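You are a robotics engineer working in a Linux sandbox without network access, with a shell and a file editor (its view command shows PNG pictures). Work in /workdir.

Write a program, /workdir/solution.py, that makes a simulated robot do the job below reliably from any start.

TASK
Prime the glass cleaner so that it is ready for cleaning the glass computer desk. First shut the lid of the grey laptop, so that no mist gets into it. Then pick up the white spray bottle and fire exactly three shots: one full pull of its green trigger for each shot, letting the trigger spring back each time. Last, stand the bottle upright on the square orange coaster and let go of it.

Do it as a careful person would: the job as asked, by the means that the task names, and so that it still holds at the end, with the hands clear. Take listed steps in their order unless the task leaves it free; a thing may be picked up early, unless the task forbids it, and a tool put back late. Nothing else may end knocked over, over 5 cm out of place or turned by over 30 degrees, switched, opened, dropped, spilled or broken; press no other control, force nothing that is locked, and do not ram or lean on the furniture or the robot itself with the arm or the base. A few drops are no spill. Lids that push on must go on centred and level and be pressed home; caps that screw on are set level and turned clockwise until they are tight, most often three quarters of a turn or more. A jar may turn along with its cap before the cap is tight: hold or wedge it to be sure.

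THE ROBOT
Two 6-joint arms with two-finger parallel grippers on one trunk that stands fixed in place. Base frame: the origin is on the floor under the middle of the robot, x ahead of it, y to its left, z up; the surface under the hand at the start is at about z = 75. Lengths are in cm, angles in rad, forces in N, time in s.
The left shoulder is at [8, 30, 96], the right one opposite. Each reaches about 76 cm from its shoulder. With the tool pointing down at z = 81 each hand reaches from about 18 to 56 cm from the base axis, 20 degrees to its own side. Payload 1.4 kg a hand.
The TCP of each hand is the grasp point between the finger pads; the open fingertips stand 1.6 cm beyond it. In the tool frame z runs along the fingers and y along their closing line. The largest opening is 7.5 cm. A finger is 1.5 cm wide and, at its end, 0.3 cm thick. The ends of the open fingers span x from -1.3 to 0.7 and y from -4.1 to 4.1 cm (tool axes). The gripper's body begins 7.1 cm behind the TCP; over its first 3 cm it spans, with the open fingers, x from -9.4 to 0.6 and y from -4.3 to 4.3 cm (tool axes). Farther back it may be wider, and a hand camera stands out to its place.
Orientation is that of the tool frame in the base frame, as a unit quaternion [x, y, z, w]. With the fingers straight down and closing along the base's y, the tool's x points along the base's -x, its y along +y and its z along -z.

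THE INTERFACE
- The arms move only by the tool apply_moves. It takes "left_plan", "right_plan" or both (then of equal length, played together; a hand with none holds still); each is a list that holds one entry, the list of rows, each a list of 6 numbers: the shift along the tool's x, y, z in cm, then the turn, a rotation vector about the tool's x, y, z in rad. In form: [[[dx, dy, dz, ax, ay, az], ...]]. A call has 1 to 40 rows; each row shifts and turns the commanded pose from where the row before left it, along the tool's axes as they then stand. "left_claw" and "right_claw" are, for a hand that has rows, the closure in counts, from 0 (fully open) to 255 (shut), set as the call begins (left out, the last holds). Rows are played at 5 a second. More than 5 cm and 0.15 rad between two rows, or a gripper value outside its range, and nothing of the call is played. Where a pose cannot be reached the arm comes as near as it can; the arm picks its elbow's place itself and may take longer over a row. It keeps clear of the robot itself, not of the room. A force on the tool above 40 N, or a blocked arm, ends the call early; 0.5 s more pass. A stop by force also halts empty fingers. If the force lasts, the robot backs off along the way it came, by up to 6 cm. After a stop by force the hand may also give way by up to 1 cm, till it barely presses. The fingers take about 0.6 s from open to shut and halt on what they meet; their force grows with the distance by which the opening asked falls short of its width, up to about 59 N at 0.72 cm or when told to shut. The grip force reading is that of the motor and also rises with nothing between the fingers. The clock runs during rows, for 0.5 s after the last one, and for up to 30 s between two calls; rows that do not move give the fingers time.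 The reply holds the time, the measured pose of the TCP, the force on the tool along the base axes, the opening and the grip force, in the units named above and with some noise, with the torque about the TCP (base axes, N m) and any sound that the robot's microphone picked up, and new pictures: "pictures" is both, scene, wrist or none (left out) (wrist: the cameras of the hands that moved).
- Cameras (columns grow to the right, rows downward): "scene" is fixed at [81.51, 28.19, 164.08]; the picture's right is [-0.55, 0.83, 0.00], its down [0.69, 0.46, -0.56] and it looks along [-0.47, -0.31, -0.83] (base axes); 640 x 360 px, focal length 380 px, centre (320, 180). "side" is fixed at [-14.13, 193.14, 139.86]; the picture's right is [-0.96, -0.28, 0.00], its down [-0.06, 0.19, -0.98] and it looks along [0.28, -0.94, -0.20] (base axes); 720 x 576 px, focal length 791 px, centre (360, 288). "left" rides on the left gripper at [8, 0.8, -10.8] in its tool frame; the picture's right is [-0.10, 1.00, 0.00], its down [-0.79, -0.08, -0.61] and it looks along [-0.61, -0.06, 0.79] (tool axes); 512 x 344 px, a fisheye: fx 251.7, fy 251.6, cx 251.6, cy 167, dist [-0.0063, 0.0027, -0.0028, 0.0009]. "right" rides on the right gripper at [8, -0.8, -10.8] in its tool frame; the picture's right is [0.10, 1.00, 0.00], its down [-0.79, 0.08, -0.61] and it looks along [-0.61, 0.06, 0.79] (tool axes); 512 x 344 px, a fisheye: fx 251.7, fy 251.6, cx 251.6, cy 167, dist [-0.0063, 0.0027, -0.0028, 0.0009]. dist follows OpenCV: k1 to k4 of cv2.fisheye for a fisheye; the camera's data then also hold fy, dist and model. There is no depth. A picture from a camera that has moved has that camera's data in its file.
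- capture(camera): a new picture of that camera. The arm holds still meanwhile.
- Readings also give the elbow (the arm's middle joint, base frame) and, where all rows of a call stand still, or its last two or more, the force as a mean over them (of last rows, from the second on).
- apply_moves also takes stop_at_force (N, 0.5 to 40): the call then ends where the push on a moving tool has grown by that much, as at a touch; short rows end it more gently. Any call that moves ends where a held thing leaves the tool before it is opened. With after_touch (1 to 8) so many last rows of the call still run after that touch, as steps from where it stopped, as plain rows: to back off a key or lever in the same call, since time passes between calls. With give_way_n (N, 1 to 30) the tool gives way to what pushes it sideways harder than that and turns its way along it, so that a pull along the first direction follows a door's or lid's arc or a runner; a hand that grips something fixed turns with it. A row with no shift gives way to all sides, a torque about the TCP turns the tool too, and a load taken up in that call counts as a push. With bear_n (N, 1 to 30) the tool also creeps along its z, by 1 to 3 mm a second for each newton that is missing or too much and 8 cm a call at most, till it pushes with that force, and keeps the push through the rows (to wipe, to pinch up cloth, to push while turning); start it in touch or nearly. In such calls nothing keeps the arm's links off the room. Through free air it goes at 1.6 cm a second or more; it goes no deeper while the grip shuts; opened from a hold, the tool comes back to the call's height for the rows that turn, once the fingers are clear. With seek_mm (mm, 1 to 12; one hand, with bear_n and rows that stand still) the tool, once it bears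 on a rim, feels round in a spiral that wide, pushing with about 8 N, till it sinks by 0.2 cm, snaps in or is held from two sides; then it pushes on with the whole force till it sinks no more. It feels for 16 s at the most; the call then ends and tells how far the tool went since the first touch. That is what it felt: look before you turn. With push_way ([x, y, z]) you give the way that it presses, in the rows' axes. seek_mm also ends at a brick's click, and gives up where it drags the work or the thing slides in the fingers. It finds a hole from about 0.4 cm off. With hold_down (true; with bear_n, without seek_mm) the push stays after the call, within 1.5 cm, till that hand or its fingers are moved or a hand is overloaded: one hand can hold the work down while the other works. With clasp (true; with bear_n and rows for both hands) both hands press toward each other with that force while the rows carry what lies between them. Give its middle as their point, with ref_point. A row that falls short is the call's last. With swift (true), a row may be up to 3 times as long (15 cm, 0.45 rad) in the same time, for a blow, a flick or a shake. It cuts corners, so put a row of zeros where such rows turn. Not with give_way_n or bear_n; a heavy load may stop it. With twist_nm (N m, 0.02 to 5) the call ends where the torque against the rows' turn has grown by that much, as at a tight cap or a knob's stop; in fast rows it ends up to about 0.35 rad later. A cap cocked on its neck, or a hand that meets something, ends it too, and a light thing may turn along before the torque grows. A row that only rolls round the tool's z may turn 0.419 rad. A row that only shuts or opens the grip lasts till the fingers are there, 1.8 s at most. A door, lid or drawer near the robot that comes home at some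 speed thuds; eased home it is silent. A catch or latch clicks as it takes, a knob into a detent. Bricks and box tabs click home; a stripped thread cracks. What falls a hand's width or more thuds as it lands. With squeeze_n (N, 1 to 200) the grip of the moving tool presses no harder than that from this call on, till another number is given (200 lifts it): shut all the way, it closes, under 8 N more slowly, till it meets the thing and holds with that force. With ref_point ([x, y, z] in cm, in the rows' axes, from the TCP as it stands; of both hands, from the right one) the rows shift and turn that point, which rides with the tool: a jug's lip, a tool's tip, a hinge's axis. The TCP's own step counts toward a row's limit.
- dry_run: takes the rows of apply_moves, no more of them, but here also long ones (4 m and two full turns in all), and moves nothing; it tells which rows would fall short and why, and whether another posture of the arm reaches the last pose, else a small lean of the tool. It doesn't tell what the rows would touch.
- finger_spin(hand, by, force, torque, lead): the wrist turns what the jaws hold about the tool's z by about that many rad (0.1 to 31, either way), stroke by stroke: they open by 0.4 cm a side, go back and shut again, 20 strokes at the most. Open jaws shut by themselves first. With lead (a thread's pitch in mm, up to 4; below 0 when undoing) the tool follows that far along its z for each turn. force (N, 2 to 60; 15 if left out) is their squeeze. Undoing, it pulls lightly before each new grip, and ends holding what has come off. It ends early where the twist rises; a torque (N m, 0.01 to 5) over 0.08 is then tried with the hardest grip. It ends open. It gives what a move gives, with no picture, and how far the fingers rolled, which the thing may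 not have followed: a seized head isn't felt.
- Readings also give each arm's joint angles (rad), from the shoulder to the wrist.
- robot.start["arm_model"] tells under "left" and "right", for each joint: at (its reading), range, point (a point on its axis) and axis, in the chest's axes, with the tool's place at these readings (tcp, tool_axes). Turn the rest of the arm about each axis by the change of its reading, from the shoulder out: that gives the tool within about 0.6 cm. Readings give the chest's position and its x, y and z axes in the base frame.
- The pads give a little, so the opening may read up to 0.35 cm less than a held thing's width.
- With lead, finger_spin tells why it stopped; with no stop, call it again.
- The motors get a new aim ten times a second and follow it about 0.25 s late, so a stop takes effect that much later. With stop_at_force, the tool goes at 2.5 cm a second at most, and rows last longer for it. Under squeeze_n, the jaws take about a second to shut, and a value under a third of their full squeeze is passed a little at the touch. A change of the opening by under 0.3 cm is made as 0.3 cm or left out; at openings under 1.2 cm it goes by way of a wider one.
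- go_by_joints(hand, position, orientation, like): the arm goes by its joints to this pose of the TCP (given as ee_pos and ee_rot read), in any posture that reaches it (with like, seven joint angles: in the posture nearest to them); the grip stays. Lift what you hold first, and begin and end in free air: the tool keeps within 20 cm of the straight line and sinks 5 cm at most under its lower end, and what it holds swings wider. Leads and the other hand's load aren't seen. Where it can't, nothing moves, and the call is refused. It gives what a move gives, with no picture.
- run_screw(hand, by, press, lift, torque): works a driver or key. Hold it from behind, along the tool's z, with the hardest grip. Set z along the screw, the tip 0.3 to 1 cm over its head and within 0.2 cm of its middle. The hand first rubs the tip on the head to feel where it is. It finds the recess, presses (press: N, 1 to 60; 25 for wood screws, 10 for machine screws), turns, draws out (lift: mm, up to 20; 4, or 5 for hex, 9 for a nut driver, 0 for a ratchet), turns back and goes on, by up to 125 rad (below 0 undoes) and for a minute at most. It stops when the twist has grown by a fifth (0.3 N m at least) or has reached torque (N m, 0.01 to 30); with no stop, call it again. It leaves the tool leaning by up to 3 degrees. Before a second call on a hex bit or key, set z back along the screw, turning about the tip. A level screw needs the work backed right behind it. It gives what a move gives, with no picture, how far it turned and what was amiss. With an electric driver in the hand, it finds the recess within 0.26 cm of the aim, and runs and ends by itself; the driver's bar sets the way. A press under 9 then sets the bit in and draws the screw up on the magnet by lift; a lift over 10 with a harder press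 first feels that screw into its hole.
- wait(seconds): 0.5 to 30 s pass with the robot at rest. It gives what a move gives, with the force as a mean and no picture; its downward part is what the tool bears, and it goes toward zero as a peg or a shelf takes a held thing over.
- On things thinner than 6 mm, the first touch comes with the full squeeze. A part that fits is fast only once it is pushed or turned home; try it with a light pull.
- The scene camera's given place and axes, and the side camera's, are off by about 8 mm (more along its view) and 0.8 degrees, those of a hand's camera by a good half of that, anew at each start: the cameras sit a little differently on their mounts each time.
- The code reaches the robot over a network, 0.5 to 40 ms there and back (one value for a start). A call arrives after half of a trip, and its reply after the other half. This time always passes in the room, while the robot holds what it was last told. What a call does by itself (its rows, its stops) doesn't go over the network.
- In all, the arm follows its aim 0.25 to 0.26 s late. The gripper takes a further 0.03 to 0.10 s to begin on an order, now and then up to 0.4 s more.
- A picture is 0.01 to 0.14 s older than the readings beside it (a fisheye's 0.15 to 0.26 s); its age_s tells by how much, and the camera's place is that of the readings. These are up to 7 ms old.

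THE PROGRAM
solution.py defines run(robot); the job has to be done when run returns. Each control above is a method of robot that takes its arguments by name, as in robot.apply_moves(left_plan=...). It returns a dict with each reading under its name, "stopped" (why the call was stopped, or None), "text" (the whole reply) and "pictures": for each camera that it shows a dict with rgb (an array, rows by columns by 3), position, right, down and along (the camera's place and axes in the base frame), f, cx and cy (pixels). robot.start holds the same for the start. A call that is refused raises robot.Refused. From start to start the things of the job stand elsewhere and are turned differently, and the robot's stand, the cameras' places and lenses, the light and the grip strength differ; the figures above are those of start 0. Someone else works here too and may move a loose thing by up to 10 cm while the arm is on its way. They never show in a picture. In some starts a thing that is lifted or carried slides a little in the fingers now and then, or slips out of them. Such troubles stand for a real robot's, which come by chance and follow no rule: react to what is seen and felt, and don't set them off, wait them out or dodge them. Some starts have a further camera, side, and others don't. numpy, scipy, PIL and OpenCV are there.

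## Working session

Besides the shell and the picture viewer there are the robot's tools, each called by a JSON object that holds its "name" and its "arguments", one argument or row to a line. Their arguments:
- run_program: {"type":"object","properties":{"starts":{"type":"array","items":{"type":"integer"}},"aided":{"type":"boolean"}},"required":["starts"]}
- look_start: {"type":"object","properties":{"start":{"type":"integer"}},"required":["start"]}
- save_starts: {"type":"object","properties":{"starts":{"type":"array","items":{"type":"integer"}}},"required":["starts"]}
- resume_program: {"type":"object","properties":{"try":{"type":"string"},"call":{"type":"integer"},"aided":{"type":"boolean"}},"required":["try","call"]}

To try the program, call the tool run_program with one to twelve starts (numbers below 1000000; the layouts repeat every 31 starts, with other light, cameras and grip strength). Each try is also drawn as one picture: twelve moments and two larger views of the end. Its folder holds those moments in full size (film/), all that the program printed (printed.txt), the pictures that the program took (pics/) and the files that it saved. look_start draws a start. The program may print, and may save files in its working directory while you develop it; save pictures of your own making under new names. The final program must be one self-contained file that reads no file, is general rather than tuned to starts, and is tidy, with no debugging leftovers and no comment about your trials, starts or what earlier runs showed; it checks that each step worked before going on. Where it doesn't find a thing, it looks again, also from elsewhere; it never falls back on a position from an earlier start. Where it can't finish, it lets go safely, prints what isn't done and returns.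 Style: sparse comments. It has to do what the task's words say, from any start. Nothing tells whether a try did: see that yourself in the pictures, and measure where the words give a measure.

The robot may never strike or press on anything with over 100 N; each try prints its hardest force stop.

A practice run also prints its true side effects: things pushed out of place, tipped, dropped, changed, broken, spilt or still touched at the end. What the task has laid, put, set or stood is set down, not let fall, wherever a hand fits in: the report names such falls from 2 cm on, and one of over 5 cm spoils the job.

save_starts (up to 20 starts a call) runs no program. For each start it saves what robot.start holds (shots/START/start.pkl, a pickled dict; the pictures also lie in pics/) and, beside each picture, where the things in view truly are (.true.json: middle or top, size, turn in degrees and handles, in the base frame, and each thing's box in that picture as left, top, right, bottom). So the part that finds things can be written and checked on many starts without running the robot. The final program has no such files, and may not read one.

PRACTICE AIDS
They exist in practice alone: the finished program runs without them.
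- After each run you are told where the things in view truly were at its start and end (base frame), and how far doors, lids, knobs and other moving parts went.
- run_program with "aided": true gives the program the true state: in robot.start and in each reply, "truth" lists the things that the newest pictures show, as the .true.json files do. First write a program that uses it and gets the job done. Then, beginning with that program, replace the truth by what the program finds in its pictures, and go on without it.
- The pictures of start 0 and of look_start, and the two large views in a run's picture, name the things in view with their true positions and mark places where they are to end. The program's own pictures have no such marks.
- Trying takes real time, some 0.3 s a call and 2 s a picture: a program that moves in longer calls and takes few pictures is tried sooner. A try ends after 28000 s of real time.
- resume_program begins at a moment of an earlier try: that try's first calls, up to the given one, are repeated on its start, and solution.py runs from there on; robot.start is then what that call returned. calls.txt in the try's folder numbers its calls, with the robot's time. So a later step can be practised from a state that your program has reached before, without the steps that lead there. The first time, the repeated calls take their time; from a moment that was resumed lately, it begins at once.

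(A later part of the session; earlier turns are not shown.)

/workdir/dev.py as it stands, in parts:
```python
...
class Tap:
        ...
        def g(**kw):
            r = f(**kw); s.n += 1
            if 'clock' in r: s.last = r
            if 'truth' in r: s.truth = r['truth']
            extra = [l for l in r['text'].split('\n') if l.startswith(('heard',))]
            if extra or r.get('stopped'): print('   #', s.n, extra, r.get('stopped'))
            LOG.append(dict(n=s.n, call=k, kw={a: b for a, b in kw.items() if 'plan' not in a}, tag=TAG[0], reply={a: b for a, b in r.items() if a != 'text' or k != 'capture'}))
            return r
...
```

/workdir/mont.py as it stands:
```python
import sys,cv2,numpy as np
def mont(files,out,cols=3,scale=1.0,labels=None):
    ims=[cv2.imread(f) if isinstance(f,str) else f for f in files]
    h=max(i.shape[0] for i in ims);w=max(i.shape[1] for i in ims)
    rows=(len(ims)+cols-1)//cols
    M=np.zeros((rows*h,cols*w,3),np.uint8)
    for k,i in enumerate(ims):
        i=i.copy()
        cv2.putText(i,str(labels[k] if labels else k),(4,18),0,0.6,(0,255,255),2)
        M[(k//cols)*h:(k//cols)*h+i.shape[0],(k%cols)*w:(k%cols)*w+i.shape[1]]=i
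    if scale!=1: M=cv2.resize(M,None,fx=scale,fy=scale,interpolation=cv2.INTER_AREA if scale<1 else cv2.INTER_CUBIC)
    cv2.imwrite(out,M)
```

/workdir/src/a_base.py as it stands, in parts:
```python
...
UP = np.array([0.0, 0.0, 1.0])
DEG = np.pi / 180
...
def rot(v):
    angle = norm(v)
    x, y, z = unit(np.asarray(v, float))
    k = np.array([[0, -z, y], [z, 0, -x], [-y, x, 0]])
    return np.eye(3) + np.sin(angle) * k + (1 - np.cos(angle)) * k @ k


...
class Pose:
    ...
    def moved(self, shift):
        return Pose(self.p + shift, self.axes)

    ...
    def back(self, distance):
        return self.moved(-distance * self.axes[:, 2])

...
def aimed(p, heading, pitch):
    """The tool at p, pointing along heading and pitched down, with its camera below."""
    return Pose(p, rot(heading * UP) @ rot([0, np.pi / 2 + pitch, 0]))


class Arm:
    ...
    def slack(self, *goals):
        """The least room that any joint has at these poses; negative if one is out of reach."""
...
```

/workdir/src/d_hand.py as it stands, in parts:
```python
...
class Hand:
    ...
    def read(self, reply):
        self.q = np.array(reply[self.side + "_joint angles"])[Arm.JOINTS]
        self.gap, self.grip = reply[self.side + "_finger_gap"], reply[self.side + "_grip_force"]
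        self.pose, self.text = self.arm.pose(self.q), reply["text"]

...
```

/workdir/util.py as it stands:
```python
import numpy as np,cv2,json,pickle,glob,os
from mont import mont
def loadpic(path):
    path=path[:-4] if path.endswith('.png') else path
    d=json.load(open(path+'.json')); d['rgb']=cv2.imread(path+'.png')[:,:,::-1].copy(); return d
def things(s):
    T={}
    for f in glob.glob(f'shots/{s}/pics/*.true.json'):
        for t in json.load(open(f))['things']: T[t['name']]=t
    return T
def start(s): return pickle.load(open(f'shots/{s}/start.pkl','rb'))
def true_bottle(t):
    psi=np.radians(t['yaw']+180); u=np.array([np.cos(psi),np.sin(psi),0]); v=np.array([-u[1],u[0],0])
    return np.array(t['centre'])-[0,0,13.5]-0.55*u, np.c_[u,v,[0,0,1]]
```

{"name": "run_program", "arguments": {
  "starts": [3],
  "aided": true
}}

```text
start 3: the program ran to its end; ended at 67 s after 48 calls; force stops 0; side effects: glass spray trigger was pressed out of turn; glass spray is still touched; glass spray trigger is still touched; picture: runs/007_start3/film.png
truly, at the start (base frame, cm): laptop lid middle [69.7, 14.7, 90.0], turned to 60.0 degrees (shut 0.0, open 115.0); spray bottle middle [42.7, -16.4, 88.5], turned -162.0 degrees; spray bottle trigger middle [46.2, -15.3, 97.5], turned to -0.0 degrees (shut 0.0, open 20.0); band coaster middle [41.4, 8.9, 75.2], turned -49.0 degrees; keyboard middle [34.0, 24.5, 66.9], turned -89.0 degrees; keyboard tray middle [36.8, 18.0, 65.2], slid to 21.0 (shut 0.0, open 24.0); desk sign middle [58.5, 51.0, 78.1], turned -94.0 degrees; laptop middle [64.0, 14.7, 78.9], turned -90.0 degrees; laptop stand middle [63.0, 14.5, 76.5], turned -90.0 degrees; monitor middle [63.0, -51.0, 96.2], turned -137.0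 degrees; computer mouse middle [32.5, -5.5, 67.5], turned -70.0 degrees; note block middle [66.0, -11.0, 77.0], turned -93.0 degrees; mobile phone middle [69.0, -13.0, 79.4], turned -75.0 degrees; monitor power button middle [43.5, -66.8, 84.6], slid to -0.0 (shut 0.0, open 0.2); computer middle [76.5, 47.5, 88.1], turned 0.0 degrees; headphones middle [76.5, 48.0, 104.4], turned -20.0 degrees
truly, at the end (base frame, cm): laptop lid middle [69.7, 14.7, 90.0], turned to 60.0 degrees (shut 0.0, open 115.0); spray bottle middle [39.9, -9.3, 90.6], turned -156.0 degrees; spray bottle trigger middle [43.1, -8.3, 99.5], turned to 17.7 degrees (shut 0.0, open 20.0); band coaster middle [41.4, 8.9, 75.2], turned -49.0 degrees; computer mouse middle [32.5, -5.5, 67.5], turned -70.0 degrees; note block middle [66.0, -11.0, 77.0], turned -93.0 degrees; mobile phone middle [69.0, -13.0, 79.4], turned -75.0 degrees; laptop middle [64.0, 14.7, 78.9], turned -90.0 degrees; laptop stand middle [63.0, 14.5, 76.5], turned -90.0 degrees; keyboard tray middle [36.8, 18.0, 65.2], slid to 21.0 (shut 0.0, open 24.0); keyboard middle [34.0, 24.5, 66.9], turned -89.0 degrees
truly, parts that move: laptop lid turns from 0 (shut) to 115 (open) degrees: 60 at the start, 60 to 60 on the way, 60 at the end; spray bottle trigger turns from 0 (shut) to 20 (open) degrees: -0 at the start, -0 to 17.7 on the way, 17.7 at the end; keyboard tray slides from 0 (shut) to 240 (open) mm: 210 at the start, 210 to 210 on the way, 210 at the end; monitor power button slides from 0 (shut) to 2 (open) mm: -0 at the start, -0 to -0 on the way, -0 at the end
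left q 0.60 d collar [1.82 0.26 0.2 ] turn [-1.   0.3  3.7]
[-0.374  0.341 -0.417  0.004  0.005 -0.002]
right q 0.61 d collar [-0.18 -0.22 -1.7 ] turn [-1.5  1.5  0.1]
[-0.018  0.412 -0.329 -0.001  0.008  0.004]
grasp 6 q 0.44 d collar [ 0.15 -0.89 -1.6 ] turn [-3.5  1.2  4.9]
grasp 2 q 0.55 d collar [-0.01  0.14  0.33] turn [ 0.2  1.1 -4. ]
grasp 0 q 0.52 d collar [0.2  0.23 0.13] turn [-0.2  0.8  0.9]
grasp None q 0.49 d collar [ 0.06 -0.16  0.08] turn [ 0.1  0.1 -0.5]
in tool [ 0.06 -0.1  -0.1 ]
gap 2.38 51.8
shut q 0.51 d collar [ 0.02 -0.19  0.03] turn [0.7 0.1 0.3]
load ramp [-0.29 -0.33  0.38]
lift [-0.65 -0.38  2.08] [ 0.17 -0.29 -0.28 -2.01 -0.    0.29] [ 0.   -2.08 -2.29 -4.54  0.06 -0.03]
lift [-0.11 -0.07  2.94]
lifted q 0.50 d collar [-0.08  0.02 -0.02] turn [0.1 0.  0.1]
{'centre': [42.4, -16.7, 91.2], 'yaw': -162.0, 'tilt': 1, 'foot_top_z': [77.6, 104.8]}
pinch 8 q 0.48 d collar [ 0.33 -0.41  1.52] turn [-0.7  1.6  2.8]
pinch 4 q 0.52 d collar [-0.57  0.95 -0.16] turn [ 1.4 -0.7 -3.4]
pinch 4 q 0.51 d collar [-0.14  0.03  0.03] turn [-0.2  0.2 -0.5]
pinch 0 q 0.52 d collar [ 0.16  0.15 -0.06] turn [0.3 0.1 0.4]
pinch None q 0.43 d collar [-0.08 -0.19  0.2 ] turn [-1.4  0.2  0. ]
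{'centre': [40.7, -9.0, 91.6], 'yaw': -156.0, 'tilt': 2, 'foot_top_z': [78.0, 105.2]}
in bottle [ 1.82  0.71 19.25]
40 gap 6.3 0.1 trigger -0.0 [ 1.68  0.63 19.09]
60 gap 5.82 6.3 trigger 5.5 [ 1.62  0.61 19.2 ]
   # 48 ['heard: click'] stopped in row 2 (left hand): the held thing left the tool; the commanded pose is now the measured one
Traceback (most recent call last):
  File "solution.py", line 598, in run
    _run(TAP)
    ~~~~^^^^^
  File "solution.py", line 564, in run
    L.fingers(c,1.2); tx=L.text; L.look(); print(c,'gap',L.gap,L.grip,'trigger',trig(),b.into(L.pose.p).round(2))
    ~~~~~~~~~^^^^^^^
  File "solution.py", line 481, in fingers
    self.play([[0.0] * 6] * round(5 * seconds), claw=closure, **options)
    ~~~~~~~~~^^^^^^^^^^^^^^^^^^^^^^^^^^^^^^^^^^^^^^^^^^^^^^^^^^^^^^^^^^^
  File "solution.py", line 432, in play
    raise Trouble(f"the {self.side} arm was stopped: {reply['stopped'] or 'out of reach'}")
<run_path>.Trouble: the left arm was stopped: stopped in row 2 (left hand): the held thing left the tool; the commanded pose is now the measured one
```

```bash
cd /workdir; cat > lv.py <<'E'
from util import *
import sys
def load(run): return pickle.load(open(glob.glob(f'runs/{run}/log.pkl')[0],'rb'))
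def pics(L):
    return [(e['n'],c,p) for e in L['log'] for c,p in e['reply'].get('pictures',{}).items()]
def upright(c,p):
    im=p['rgb'][:,:,::-1]
    return np.ascontiguousarray(im[::-1,::-1] if c in('left','right') else im)
if __name__=='__main__':
    L=load(sys.argv[1]);P=pics(L)
    sel=eval(sys.argv[2]) if len(sys.argv)>2 else None
    print([(i,n,c) for i,(n,c,p) in enumerate(P)])
    if sel is not None:P=[P[i] for i in sel]
    mont([upright(c,p) for n,c,p in P],'v/a.png',int(sys.argv[3]) if len(sys.argv)>3 else 3,float(sys.argv[4]) if len(sys.argv)>4 else 1,[f'{n}{c}' for n,c,p in P])
E
python lv.py 007_start3 "[4,7,8,10,11,13,14,15,16]"; python -c "
from lv import *
L=load('007_start3')
for e in L['log'][-3:]: print(e['kw'],e['reply'].get('text'))
"; tail -8 runs/007_start3/calls.txt
```

```text
[(0, 3, 'left'), (1, 5, 'left'), (2, 9, 'right'), (3, 11, 'right'), (4, 14, 'right'), (5, 17, 'right'), (6, 21, 'right'), (7, 24, 'right'), (8, 26, 'right'), (9, 31, 'right'), (10, 34, 'left'), (11, 37, 'left'), (12, 39, 'left'), (13, 41, 'left'), (14, 43, 'left'), (15, 45, 'left'), (16, 47, 'left')]
{'left_claw': 60} clock: 65.9
left_ee_pos: [41.57, -8.45, 97.66]
left_ee_rot: [0.363, 0.617, -0.409, 0.567]
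left_ft_force: [-2.6, 1.4, 0.6]
left_mean force: [-1.79, 2.01, 0.02]
left_moment: [-0.09, -0.02, -0.13]
left_finger_gap: 5.82
left_grip_force: 6.3
left_joint angles: [0.668, 0.389, 0.0, 2.203, -0.997, 1.084, 0.08]
left_elbow: [15.41, 22.49, 120.38]
right_ee_pos: [41.16, -9.8, 102.38]
right_ee_rot: [-0.196, 0.88, 0.094, 0.422]
right_ft_force: [-2.2, -2.3, -10.0]
right_mean force: [-2.76, -2.66, -9.38]
right_moment: [0.03, -0.03, 0.11]
right_finger_gap: 2.38
right_grip_force: 52.3
right_joint angles: [0.55, -0.098, 0.0, 1.963, 0.384, 1.66, 0.07]
right_elbow: [5.51, -30.31, 122.28]
left joints allow a turn about the tool's z of: [2.094, -1.92]
chest position: [0.02, -0.01, 96.01]
chest axes: [[1.0, 0.0, -0.0001], [0.0, 1.0, 0.0], [0.0001, 0.0, 1.0]]
{'camera': 'left'} None
{'left_claw': 80} clock: 67.2
left_ee_pos: [40.62, -8.59, 96.56]
left_ee_rot: [0.363, 0.633, -0.421, 0.54]
left_ft_force: [-1.2, -0.7, -0.4]
left_mean force: [-2.35, 1.99, 1.67]
left_moment: [-0.16, 0.03, 0.07]
left_finger_gap: 5.03
left_grip_force: 9.7
left_joint angles: [0.675, 0.389, 0.0, 2.211, -0.958, 1.065, 0.106]
left_elbow: [15.41, 22.49, 120.38]
right_ee_pos: [40.62, -10.11, 101.22]
right_ee_rot: [-0.197, 0.89, 0.088, 0.401]
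right_ft_force: [0.6, 0.4, -1.8]
right_mean force: [-2.62, -2.5, -9.28]
right_moment: [0.07, -0.25, -0.1]
right_finger_gap: 2.38
right_grip_force: 51.6
right_joint angles: [0.55, -0.086, 0.0, 1.97, 0.414, 1.656, 0.073]
right_elbow: [5.79, -30.1, 122.29]
left joints allow a turn about the tool's z of: [2.094, -1.92]
chest position: [0.02, -0.01, 96.01]
chest axes: [[1.0, 0.0, -0.0001], [0.0, 1.0, 0.0], [0.0001, 0.0, 1.0]]
heard: click
stopped in row 2 (left hand): the held thing left the tool; the commanded pose is now the measured one
41 60.1 s capture
42 62.1 s apply_moves
43 62.1 s capture
44 63.9 s apply_moves
45 63.9 s capture
46 65.9 s apply_moves
47 65.9 s capture
48 67.2 s apply_moves
```

View /workdir/v/a.png

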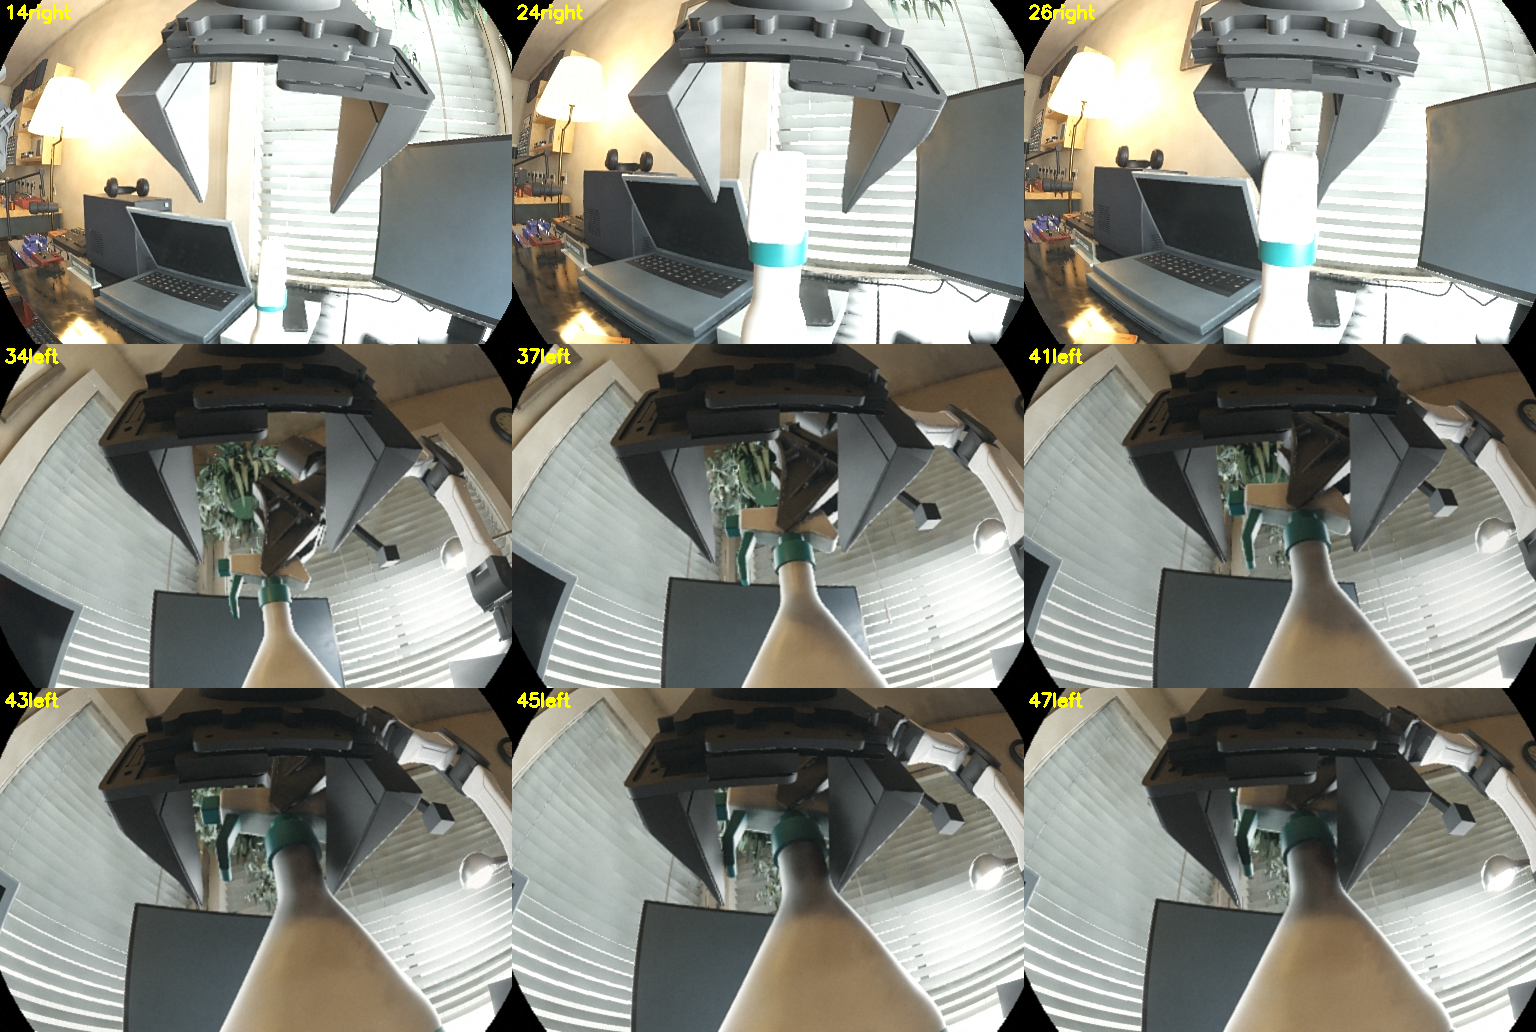

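View /workdir/runs/007_start3/film.png

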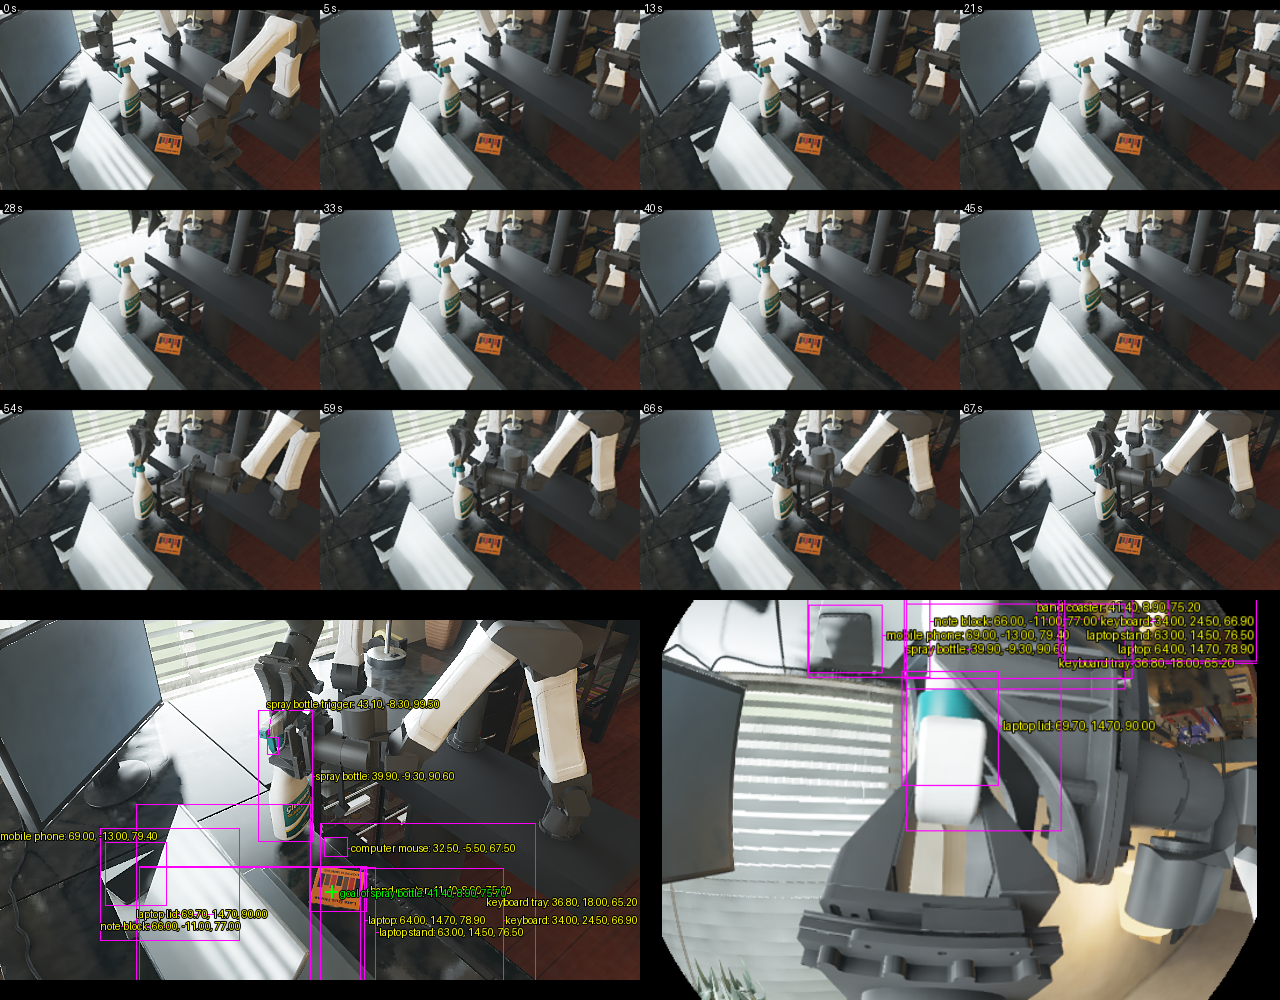

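```bash
cd /workdir; cat > solution.py <<'E'
def run(robot):
    def f(c,n,**kw):
        r=robot.apply_moves(left_plan=[[[0]*6]*n],left_claw=c,pictures='wrist',**kw)
        t=[t['now'] for t in r['truth'] if t['name']=='spray bottle trigger']
        print(c,kw,r['clock'],r['left_finger_gap'],r['left_grip_force'],t,r['left_ee_pos'],r['right_ee_pos'],r['stopped'],[l for l in r['text'].split('\n') if l.startswith('heard')])
    f(255,8,squeeze_n=25);f(0,6)
    f(255,8,squeeze_n=18);f(0,6)
    f(255,8,squeeze_n=200);f(0,6)
    f(110,8);f(0,6)
E
```

```text
(no output)
```

{"name": "resume_program", "arguments": {
  "try": "007_start3",
  "call": 43,
  "aided": true
}}

```text
start 3: the program ran to its end; ended at 83 s after 8 calls; force stops 0; side effects: glass spray is still touched; picture: runs/008_start3/film.png
truly, at the start (base frame, cm): laptop lid middle [69.7, 14.7, 90.0], turned to 60.0 degrees (shut 0.0, open 115.0); spray bottle middle [42.7, -16.4, 88.5], turned -162.0 degrees; spray bottle trigger middle [46.2, -15.3, 97.5], turned to -0.0 degrees (shut 0.0, open 20.0); band coaster middle [41.4, 8.9, 75.2], turned -49.0 degrees; keyboard middle [34.0, 24.5, 66.9], turned -89.0 degrees; keyboard tray middle [36.8, 18.0, 65.2], slid to 21.0 (shut 0.0, open 24.0); desk sign middle [58.5, 51.0, 78.1], turned -94.0 degrees; laptop middle [64.0, 14.7, 78.9], turned -90.0 degrees; laptop stand middle [63.0, 14.5, 76.5], turned -90.0 degrees; monitor middle [63.0, -51.0, 96.2], turned -137.0 degrees; computer mouse middle [32.5, -5.5, 67.5], turned -70.0 degrees; note block middle [66.0, -11.0, 77.0], turned -93.0 degrees; mobile phone middle [69.0, -13.0, 79.4], turned -75.0 degrees; monitor power button middle [43.5, -66.8, 84.6], slid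 to -0.0 (shut 0.0, open 0.2); computer middle [76.5, 47.5, 88.1], turned 0.0 degrees; headphones middle [76.5, 48.0, 104.4], turned -20.0 degrees
truly, at the end (base frame, cm): laptop lid middle [69.7, 14.7, 90.0], turned to 60.0 degrees (shut 0.0, open 115.0); spray bottle middle [41.0, -8.9, 91.8], turned -157.0 degrees; spray bottle trigger middle [44.4, -7.8, 100.8], turned to -0.0 degrees (shut 0.0, open 20.0); band coaster middle [41.4, 8.9, 75.2], turned -49.0 degrees; note block middle [66.0, -11.0, 77.0], turned -93.0 degrees; computer mouse middle [32.5, -5.5, 67.5], turned -70.0 degrees; mobile phone middle [69.0, -13.0, 79.4], turned -75.0 degrees; laptop middle [64.0, 14.7, 78.9], turned -90.0 degrees; laptop stand middle [63.0, 14.5, 76.5], turned -90.0 degrees; keyboard tray middle [36.8, 18.0, 65.2], slid to 21.0 (shut 0.0, open 24.0)
truly, parts that move: laptop lid turns from 0 (shut) to 115 (open) degrees: 60 at the start, 60 to 60 on the way, 60 at the end; spray bottle trigger turns from 0 (shut) to 20 (open) degrees: -0 at the start, -0 to 20 on the way, -0 at the end; keyboard tray slides from 0 (shut) to 240 (open) mm: 210 at the start, 210 to 210 on the way, 210 at the end; monitor power button slides from 0 (shut) to 2 (open) mm: -0 at the start, -0 to -0 on the way, -0 at the end
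255 {'squeeze_n': 25} 65.4 4.83 23.5 [20.0] [41.37, -8.53, 97.71] [41.32, -9.82, 102.48] None ['heard: click']
0 {} 67.4 7.5 0.0 [-0.0] [41.78, -8.34, 97.61] [41.12, -9.84, 102.32] None []
255 {'squeeze_n': 18} 72.3 4.83 14.9 [20.0] [41.44, -8.55, 97.69] [41.32, -9.84, 102.51] None ['heard: click']
0 {} 74.2 7.5 0.1 [-0.0] [41.78, -8.35, 97.63] [41.15, -9.87, 102.37] None []
255 {'squeeze_n': 200} 76.5 4.68 50.2 [20.0] [41.5, -8.57, 97.74] [41.48, -9.83, 102.64] None ['heard: click']
0 {} 78.5 7.48 0.2 [-0.0] [41.9, -8.32, 97.64] [41.26, -9.82, 102.46] None []
110 {} 80.8 4.68 30.6 [20.0] [41.52, -8.52, 97.69] [41.47, -9.82, 102.63] None ['heard: click']
0 {} 82.7 7.48 0.0 [-0.0] [41.9, -8.31, 97.59] [41.28, -9.83, 102.45] None []
```

```bash
cd /workdir; cat > t10.py <<'E'
from util import *
exec(open('src/a_base.py').read())
st=start(0);A={h:Arm(st,h) for h in('left','right')};L=A['left'];R=A['right']
print('survey')
for x,y,z in((32,22,108),(30,22,108),(27,24,108),(30,30,108),(30,40,108)):
  for hd in(-40,-20,10):
    print((x,y,z),hd,[round(L.slack(aimed([x,y,z],hd*DEG,p*DEG)),2) for p in(45,50,55,60,65)])
print('lid entry')
for xp in(70.3,75.3,80.3,84):
  for y in(10,20,25):
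    print(xp,y,[[round(L.slack(aimed([xp-d,y,104.5],0,p*DEG)),2) for p in(15,20,25,30)] for d in(10,7)],[round(L.slack(aimed([xp-19,y,79],0,p*DEG)),2) for p in(50,60)])
print('direct grasp slack by heading')
for x,y in((35,-15),(42,-25),(42,-3),(52,-15),(50,-3)):
  for h in A:
    print(x,y,h,' '.join('%d:%.2f'%(hd,s) for hd in range(-150,151,15) for s in [max(A[h].slack(*(lambda g:(g.back(12),g,g.moved(4*UP)))(aimed([x,y,100],hd*DEG,p*DEG))) for p in(40,30,22))] if s>0))
E
python t10.py
```

```text
survey
(32, 22, 108) -40 [np.float64(0.56), np.float64(0.47), np.float64(0.38), np.float64(0.3), np.float64(0.21)]
(32, 22, 108) -20 [np.float64(0.63), np.float64(0.54), np.float64(0.44), np.float64(0.35), np.float64(0.25)]
(32, 22, 108) 10 [np.float64(0.53), np.float64(0.44), np.float64(0.36), np.float64(0.28), np.float64(0.2)]
(30, 22, 108) -40 [np.float64(0.53), np.float64(0.45), np.float64(0.36), np.float64(0.28), np.float64(0.2)]
(30, 22, 108) -20 [np.float64(0.6), np.float64(0.51), np.float64(0.42), np.float64(0.33), np.float64(0.24)]
(30, 22, 108) 10 [np.float64(0.48), np.float64(0.4), np.float64(0.33), np.float64(0.25), np.float64(0.18)]
(27, 24, 108) -40 [np.float64(0.42), np.float64(0.36), np.float64(0.29), np.float64(0.22), np.float64(0.15)]
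(27, 24, 108) -20 [np.float64(0.51), np.float64(0.43), np.float64(0.35), np.float64(0.27), np.float64(0.2)]
(27, 24, 108) 10 [np.float64(0.41), np.float64(0.34), np.float64(0.28), np.float64(0.21), np.float64(0.15)]
(30, 30, 108) -40 [np.float64(0.32), np.float64(0.27), np.float64(0.22), np.float64(0.16), np.float64(0.11)]
(30, 30, 108) -20 [np.float64(0.51), np.float64(0.43), np.float64(0.35), np.float64(0.27), np.float64(0.19)]
(30, 30, 108) 10 [np.float64(0.55), np.float64(0.47), np.float64(0.38), np.float64(0.3), np.float64(0.22)]
(30, 40, 108) -40 [-1.0, -1.0, -1.0, -1.0, -1.0]
(30, 40, 108) -20 [np.float64(0.33), np.float64(0.28), np.float64(0.22), np.float64(0.17), np.float64(0.11)]
(30, 40, 108) 10 [np.float64(0.59), np.float64(0.5), np.float64(0.41), np.float64(0.32), np.float64(0.23)]
lid entry
70.3 10 [[np.float64(1.08), np.float64(1.1), np.float64(1.13), np.float64(1.14)], [np.float64(1.11), np.float64(1.13), np.float64(1.15), np.float64(0.97)]] [np.float64(1.23), np.float64(1.22)]
70.3 20 [[np.float64(1.26), np.float64(1.31), np.float64(1.32), np.float64(1.25)], [np.float64(1.31), np.float64(1.32), np.float64(1.33), np.float64(1.19)]] [np.float64(1.05), np.float64(1.26)]
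70.3 25 [[np.float64(1.21), np.float64(1.32), np.float64(1.43), np.float64(1.27)], [np.float64(1.33), np.float64(1.43), np.float64(1.4), np.float64(1.22)]] [np.float64(1.0), np.float64(1.21)]
75.3 10 [[np.float64(1.13), np.float64(1.15), np.float64(1.01), np.float64(0.79)], [np.float64(1.11), np.float64(0.95), np.float64(0.72), -1.0]] [np.float64(1.23), np.float64(1.08)]
75.3 20 [[np.float64(1.32), np.float64(1.33), np.float64(1.26), np.float64(1.09)], [np.float64(1.33), np.float64(1.2), np.float64(1.04), np.float64(0.82)]] [np.float64(1.31), np.float64(1.22)]
75.3 25 [[np.float64(1.36), np.float64(1.43), np.float64(1.31), np.float64(1.15)], [np.float64(1.38), np.float64(1.26), np.float64(1.1), np.float64(0.91)]] [np.float64(1.26), np.float64(1.26)]
80.3 10 [[np.float64(0.95), np.float64(0.74), np.float64(0.3), -1.0], [np.float64(0.59), -1.0, -1.0, -1.0]] [np.float64(1.06), np.float64(0.79)]
80.3 20 [[np.float64(1.2), np.float64(1.05), np.float64(0.85), np.float64(0.54)], [np.float64(0.95), np.float64(0.74), np.float64(0.3), -1.0]] [np.float64(1.18), np.float64(1.05)]
80.3 25 [[np.float64(1.25), np.float64(1.11), np.float64(0.93), np.float64(0.67)], [np.float64(1.02), np.float64(0.83), np.float64(0.53), -1.0]] [np.float64(1.2), np.float64(1.09)]
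84 10 [[np.float64(0.43), -1.0, -1.0, -1.0], [-1.0, -1.0, -1.0, -1.0]] [np.float64(0.84), -1.0]
84 20 [[np.float64(0.88), np.float64(0.64), -1.0, -1.0], [np.float64(0.37), -1.0, -1.0, -1.0]] [np.float64(1.04), np.float64(0.69)]
84 25 [[np.float64(0.95), np.float64(0.75), np.float64(0.31), -1.0], [np.float64(0.56), -1.0, -1.0, -1.0]] [np.float64(1.07), np.float64(0.8)]
direct grasp slack by heading
35 -15 left -105:0.52 -90:0.78 -75:1.09 -60:1.13 -45:1.17 -30:0.89 -15:0.64 0:0.19
35 -15 right -15:0.18 0:0.56 15:0.62 30:0.65 45:0.64 60:0.44 75:0.07
42 -25 left -90:0.49 -75:0.86 -60:0.96 -45:0.92 -30:0.71
42 -25 right -30:0.50 -15:0.76 0:0.73 15:0.73 30:0.76 45:0.52 60:0.07
42 -3 left -90:0.52 -75:0.75 -60:1.06 -45:0.98 -30:1.02 -15:0.84 0:0.60 15:0.14
42 -3 right -15:0.36 0:0.65 15:0.93 30:0.89 45:0.90 60:0.90 75:0.63 90:0.31
52 -15 left -75:0.79 -60:1.02 -45:1.08 -30:1.03 -15:0.82
52 -15 right -30:0.49 -15:0.74 0:1.05 15:0.97 30:1.00 45:0.85 60:0.61 75:0.17
50 -3 left -90:0.39 -75:0.70 -60:0.98 -45:1.19 -30:1.19 -15:1.01 0:0.72 15:0.40
50 -3 right -15:0.57 0:0.79 15:1.11 30:1.06 45:1.11 60:0.85 75:0.61 90:0.10
```

```bash
cd /workdir; cat > t11.py <<'E'
from util import *
exec(open('src/a_base.py').read())
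st=start(0);A={h:Arm(st,h) for h in('left','right')};L=A['left'];R=A['right']
def rng(arm,x,y,p,offs):
    ok=[]
    for hd in range(-70,140,5):
        g=aimed([x,y,100],hd*DEG,p*DEG);d=rot(hd*DEG*UP)[:,0]
        if arm.slack(*[g.moved(-b*d+u*UP) for b,u in offs])>0.08: ok.append(hd)
    return '%4d..%3d'%(ok[0],ok[-1]) if ok else '    -    '
for name,offs in (('grasp only',[(0,0),(0,2.5)]),('back6 up2',[(0,0),(0,2.5),(6,2)]),('back8 up0',[(0,0),(0,2.5),(8,0)]),('back2 up5',[(0,0),(2,5)])):
    print(name)
    for x,y in((35,-10),(35,0),(41,0),(47,0),(41,10),(41,-20)):
        print('  ',x,'%3d'%y,[rng(R,x,y,p,offs) for p in(15,25,32,40,48,56)])
E
python t11.py
```

```text
grasp only
   35 -10 [' -30..100', ' -35..105', ' -35..105', ' -40..105', ' -40..110', ' -40..110']
   35   0 [' -25..115', ' -25..115', ' -25..115', ' -25..115', ' -25..115', ' -20..115']
   41   0 [' -30..110', ' -30..110', ' -30..110', ' -25..110', ' -25..105', ' -20..100']
   47   0 [' -30..105', ' -30..105', ' -30..100', ' -25..100', ' -20.. 90', '  -5.. 80']
   41  10 [' -20..115', ' -15..115', ' -15..110', '  -5..105', '   0.. 95', '  20.. 75']
   41 -20 [' -50.. 85', ' -55.. 85', ' -55.. 85', ' -55.. 90', ' -55.. 90', ' -55.. 90']
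back6 up2
   35 -10 [' -20.. 90', ' -25.. 95', ' -25.. 95', ' -30..100', ' -30..100', ' -30..100']
   35   0 [' -15..105', ' -15..110', ' -20..110', ' -20..110', ' -20..110', ' -15..110']
   41   0 [' -20..105', ' -25..105', ' -25..105', ' -20..105', ' -20..100', ' -20..100']
   47   0 [' -25..100', ' -25..100', ' -25..100', ' -25.. 95', ' -20.. 90', '  -5.. 80']
   41  10 [' -15..110', ' -15..110', ' -10..110', '  -5..105', '   0.. 95', '  20.. 75']
   41 -20 [' -40.. 75', ' -45.. 75', ' -45.. 80', ' -50.. 80', ' -50.. 80', ' -50.. 80']
back8 up0
   35 -10 [' -20.. 90', ' -25.. 95', ' -25.. 95', ' -30..100', ' -30..100', ' -35..105']
   35   0 [' -15..105', ' -15..110', ' -15..110', ' -20..110', ' -20..110', ' -20..110']
   41   0 [' -20..100', ' -20..105', ' -25..105', ' -25..105', ' -20..105', ' -20..100']
   47   0 [' -25..100', ' -25..100', ' -25..100', ' -25.. 95', ' -20.. 90', '  -5.. 80']
   41  10 [' -15..110', ' -15..110', ' -10..110', '  -5..105', '   0.. 95', '  20.. 75']
   41 -20 [' -40.. 70', ' -45.. 75', ' -45.. 80', ' -50.. 80', ' -50.. 80', ' -50.. 85']
back2 up5
   35 -10 [' -25.. 95', ' -30..100', ' -30..100', ' -30..100', ' -30..100', ' -30.. 95']
   35   0 [' -20..110', ' -20..110', ' -20..110', ' -20..110', ' -15..110', ' -10..105']
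   41   0 [' -25..105', ' -25..105', ' -25..105', ' -20..105', ' -15..100', ' -10.. 90']
   47   0 [' -30..100', ' -25..100', ' -25.. 95', ' -20.. 95', ' -15.. 85', '   0.. 75']
   41  10 [' -15..115', ' -15..110', ' -10..105', '  -5..100', '   5.. 90', '  25.. 75']
   41 -20 [' -45.. 80', ' -50.. 80', ' -50.. 80', ' -50.. 80', ' -50.. 80', ' -45.. 80']
```

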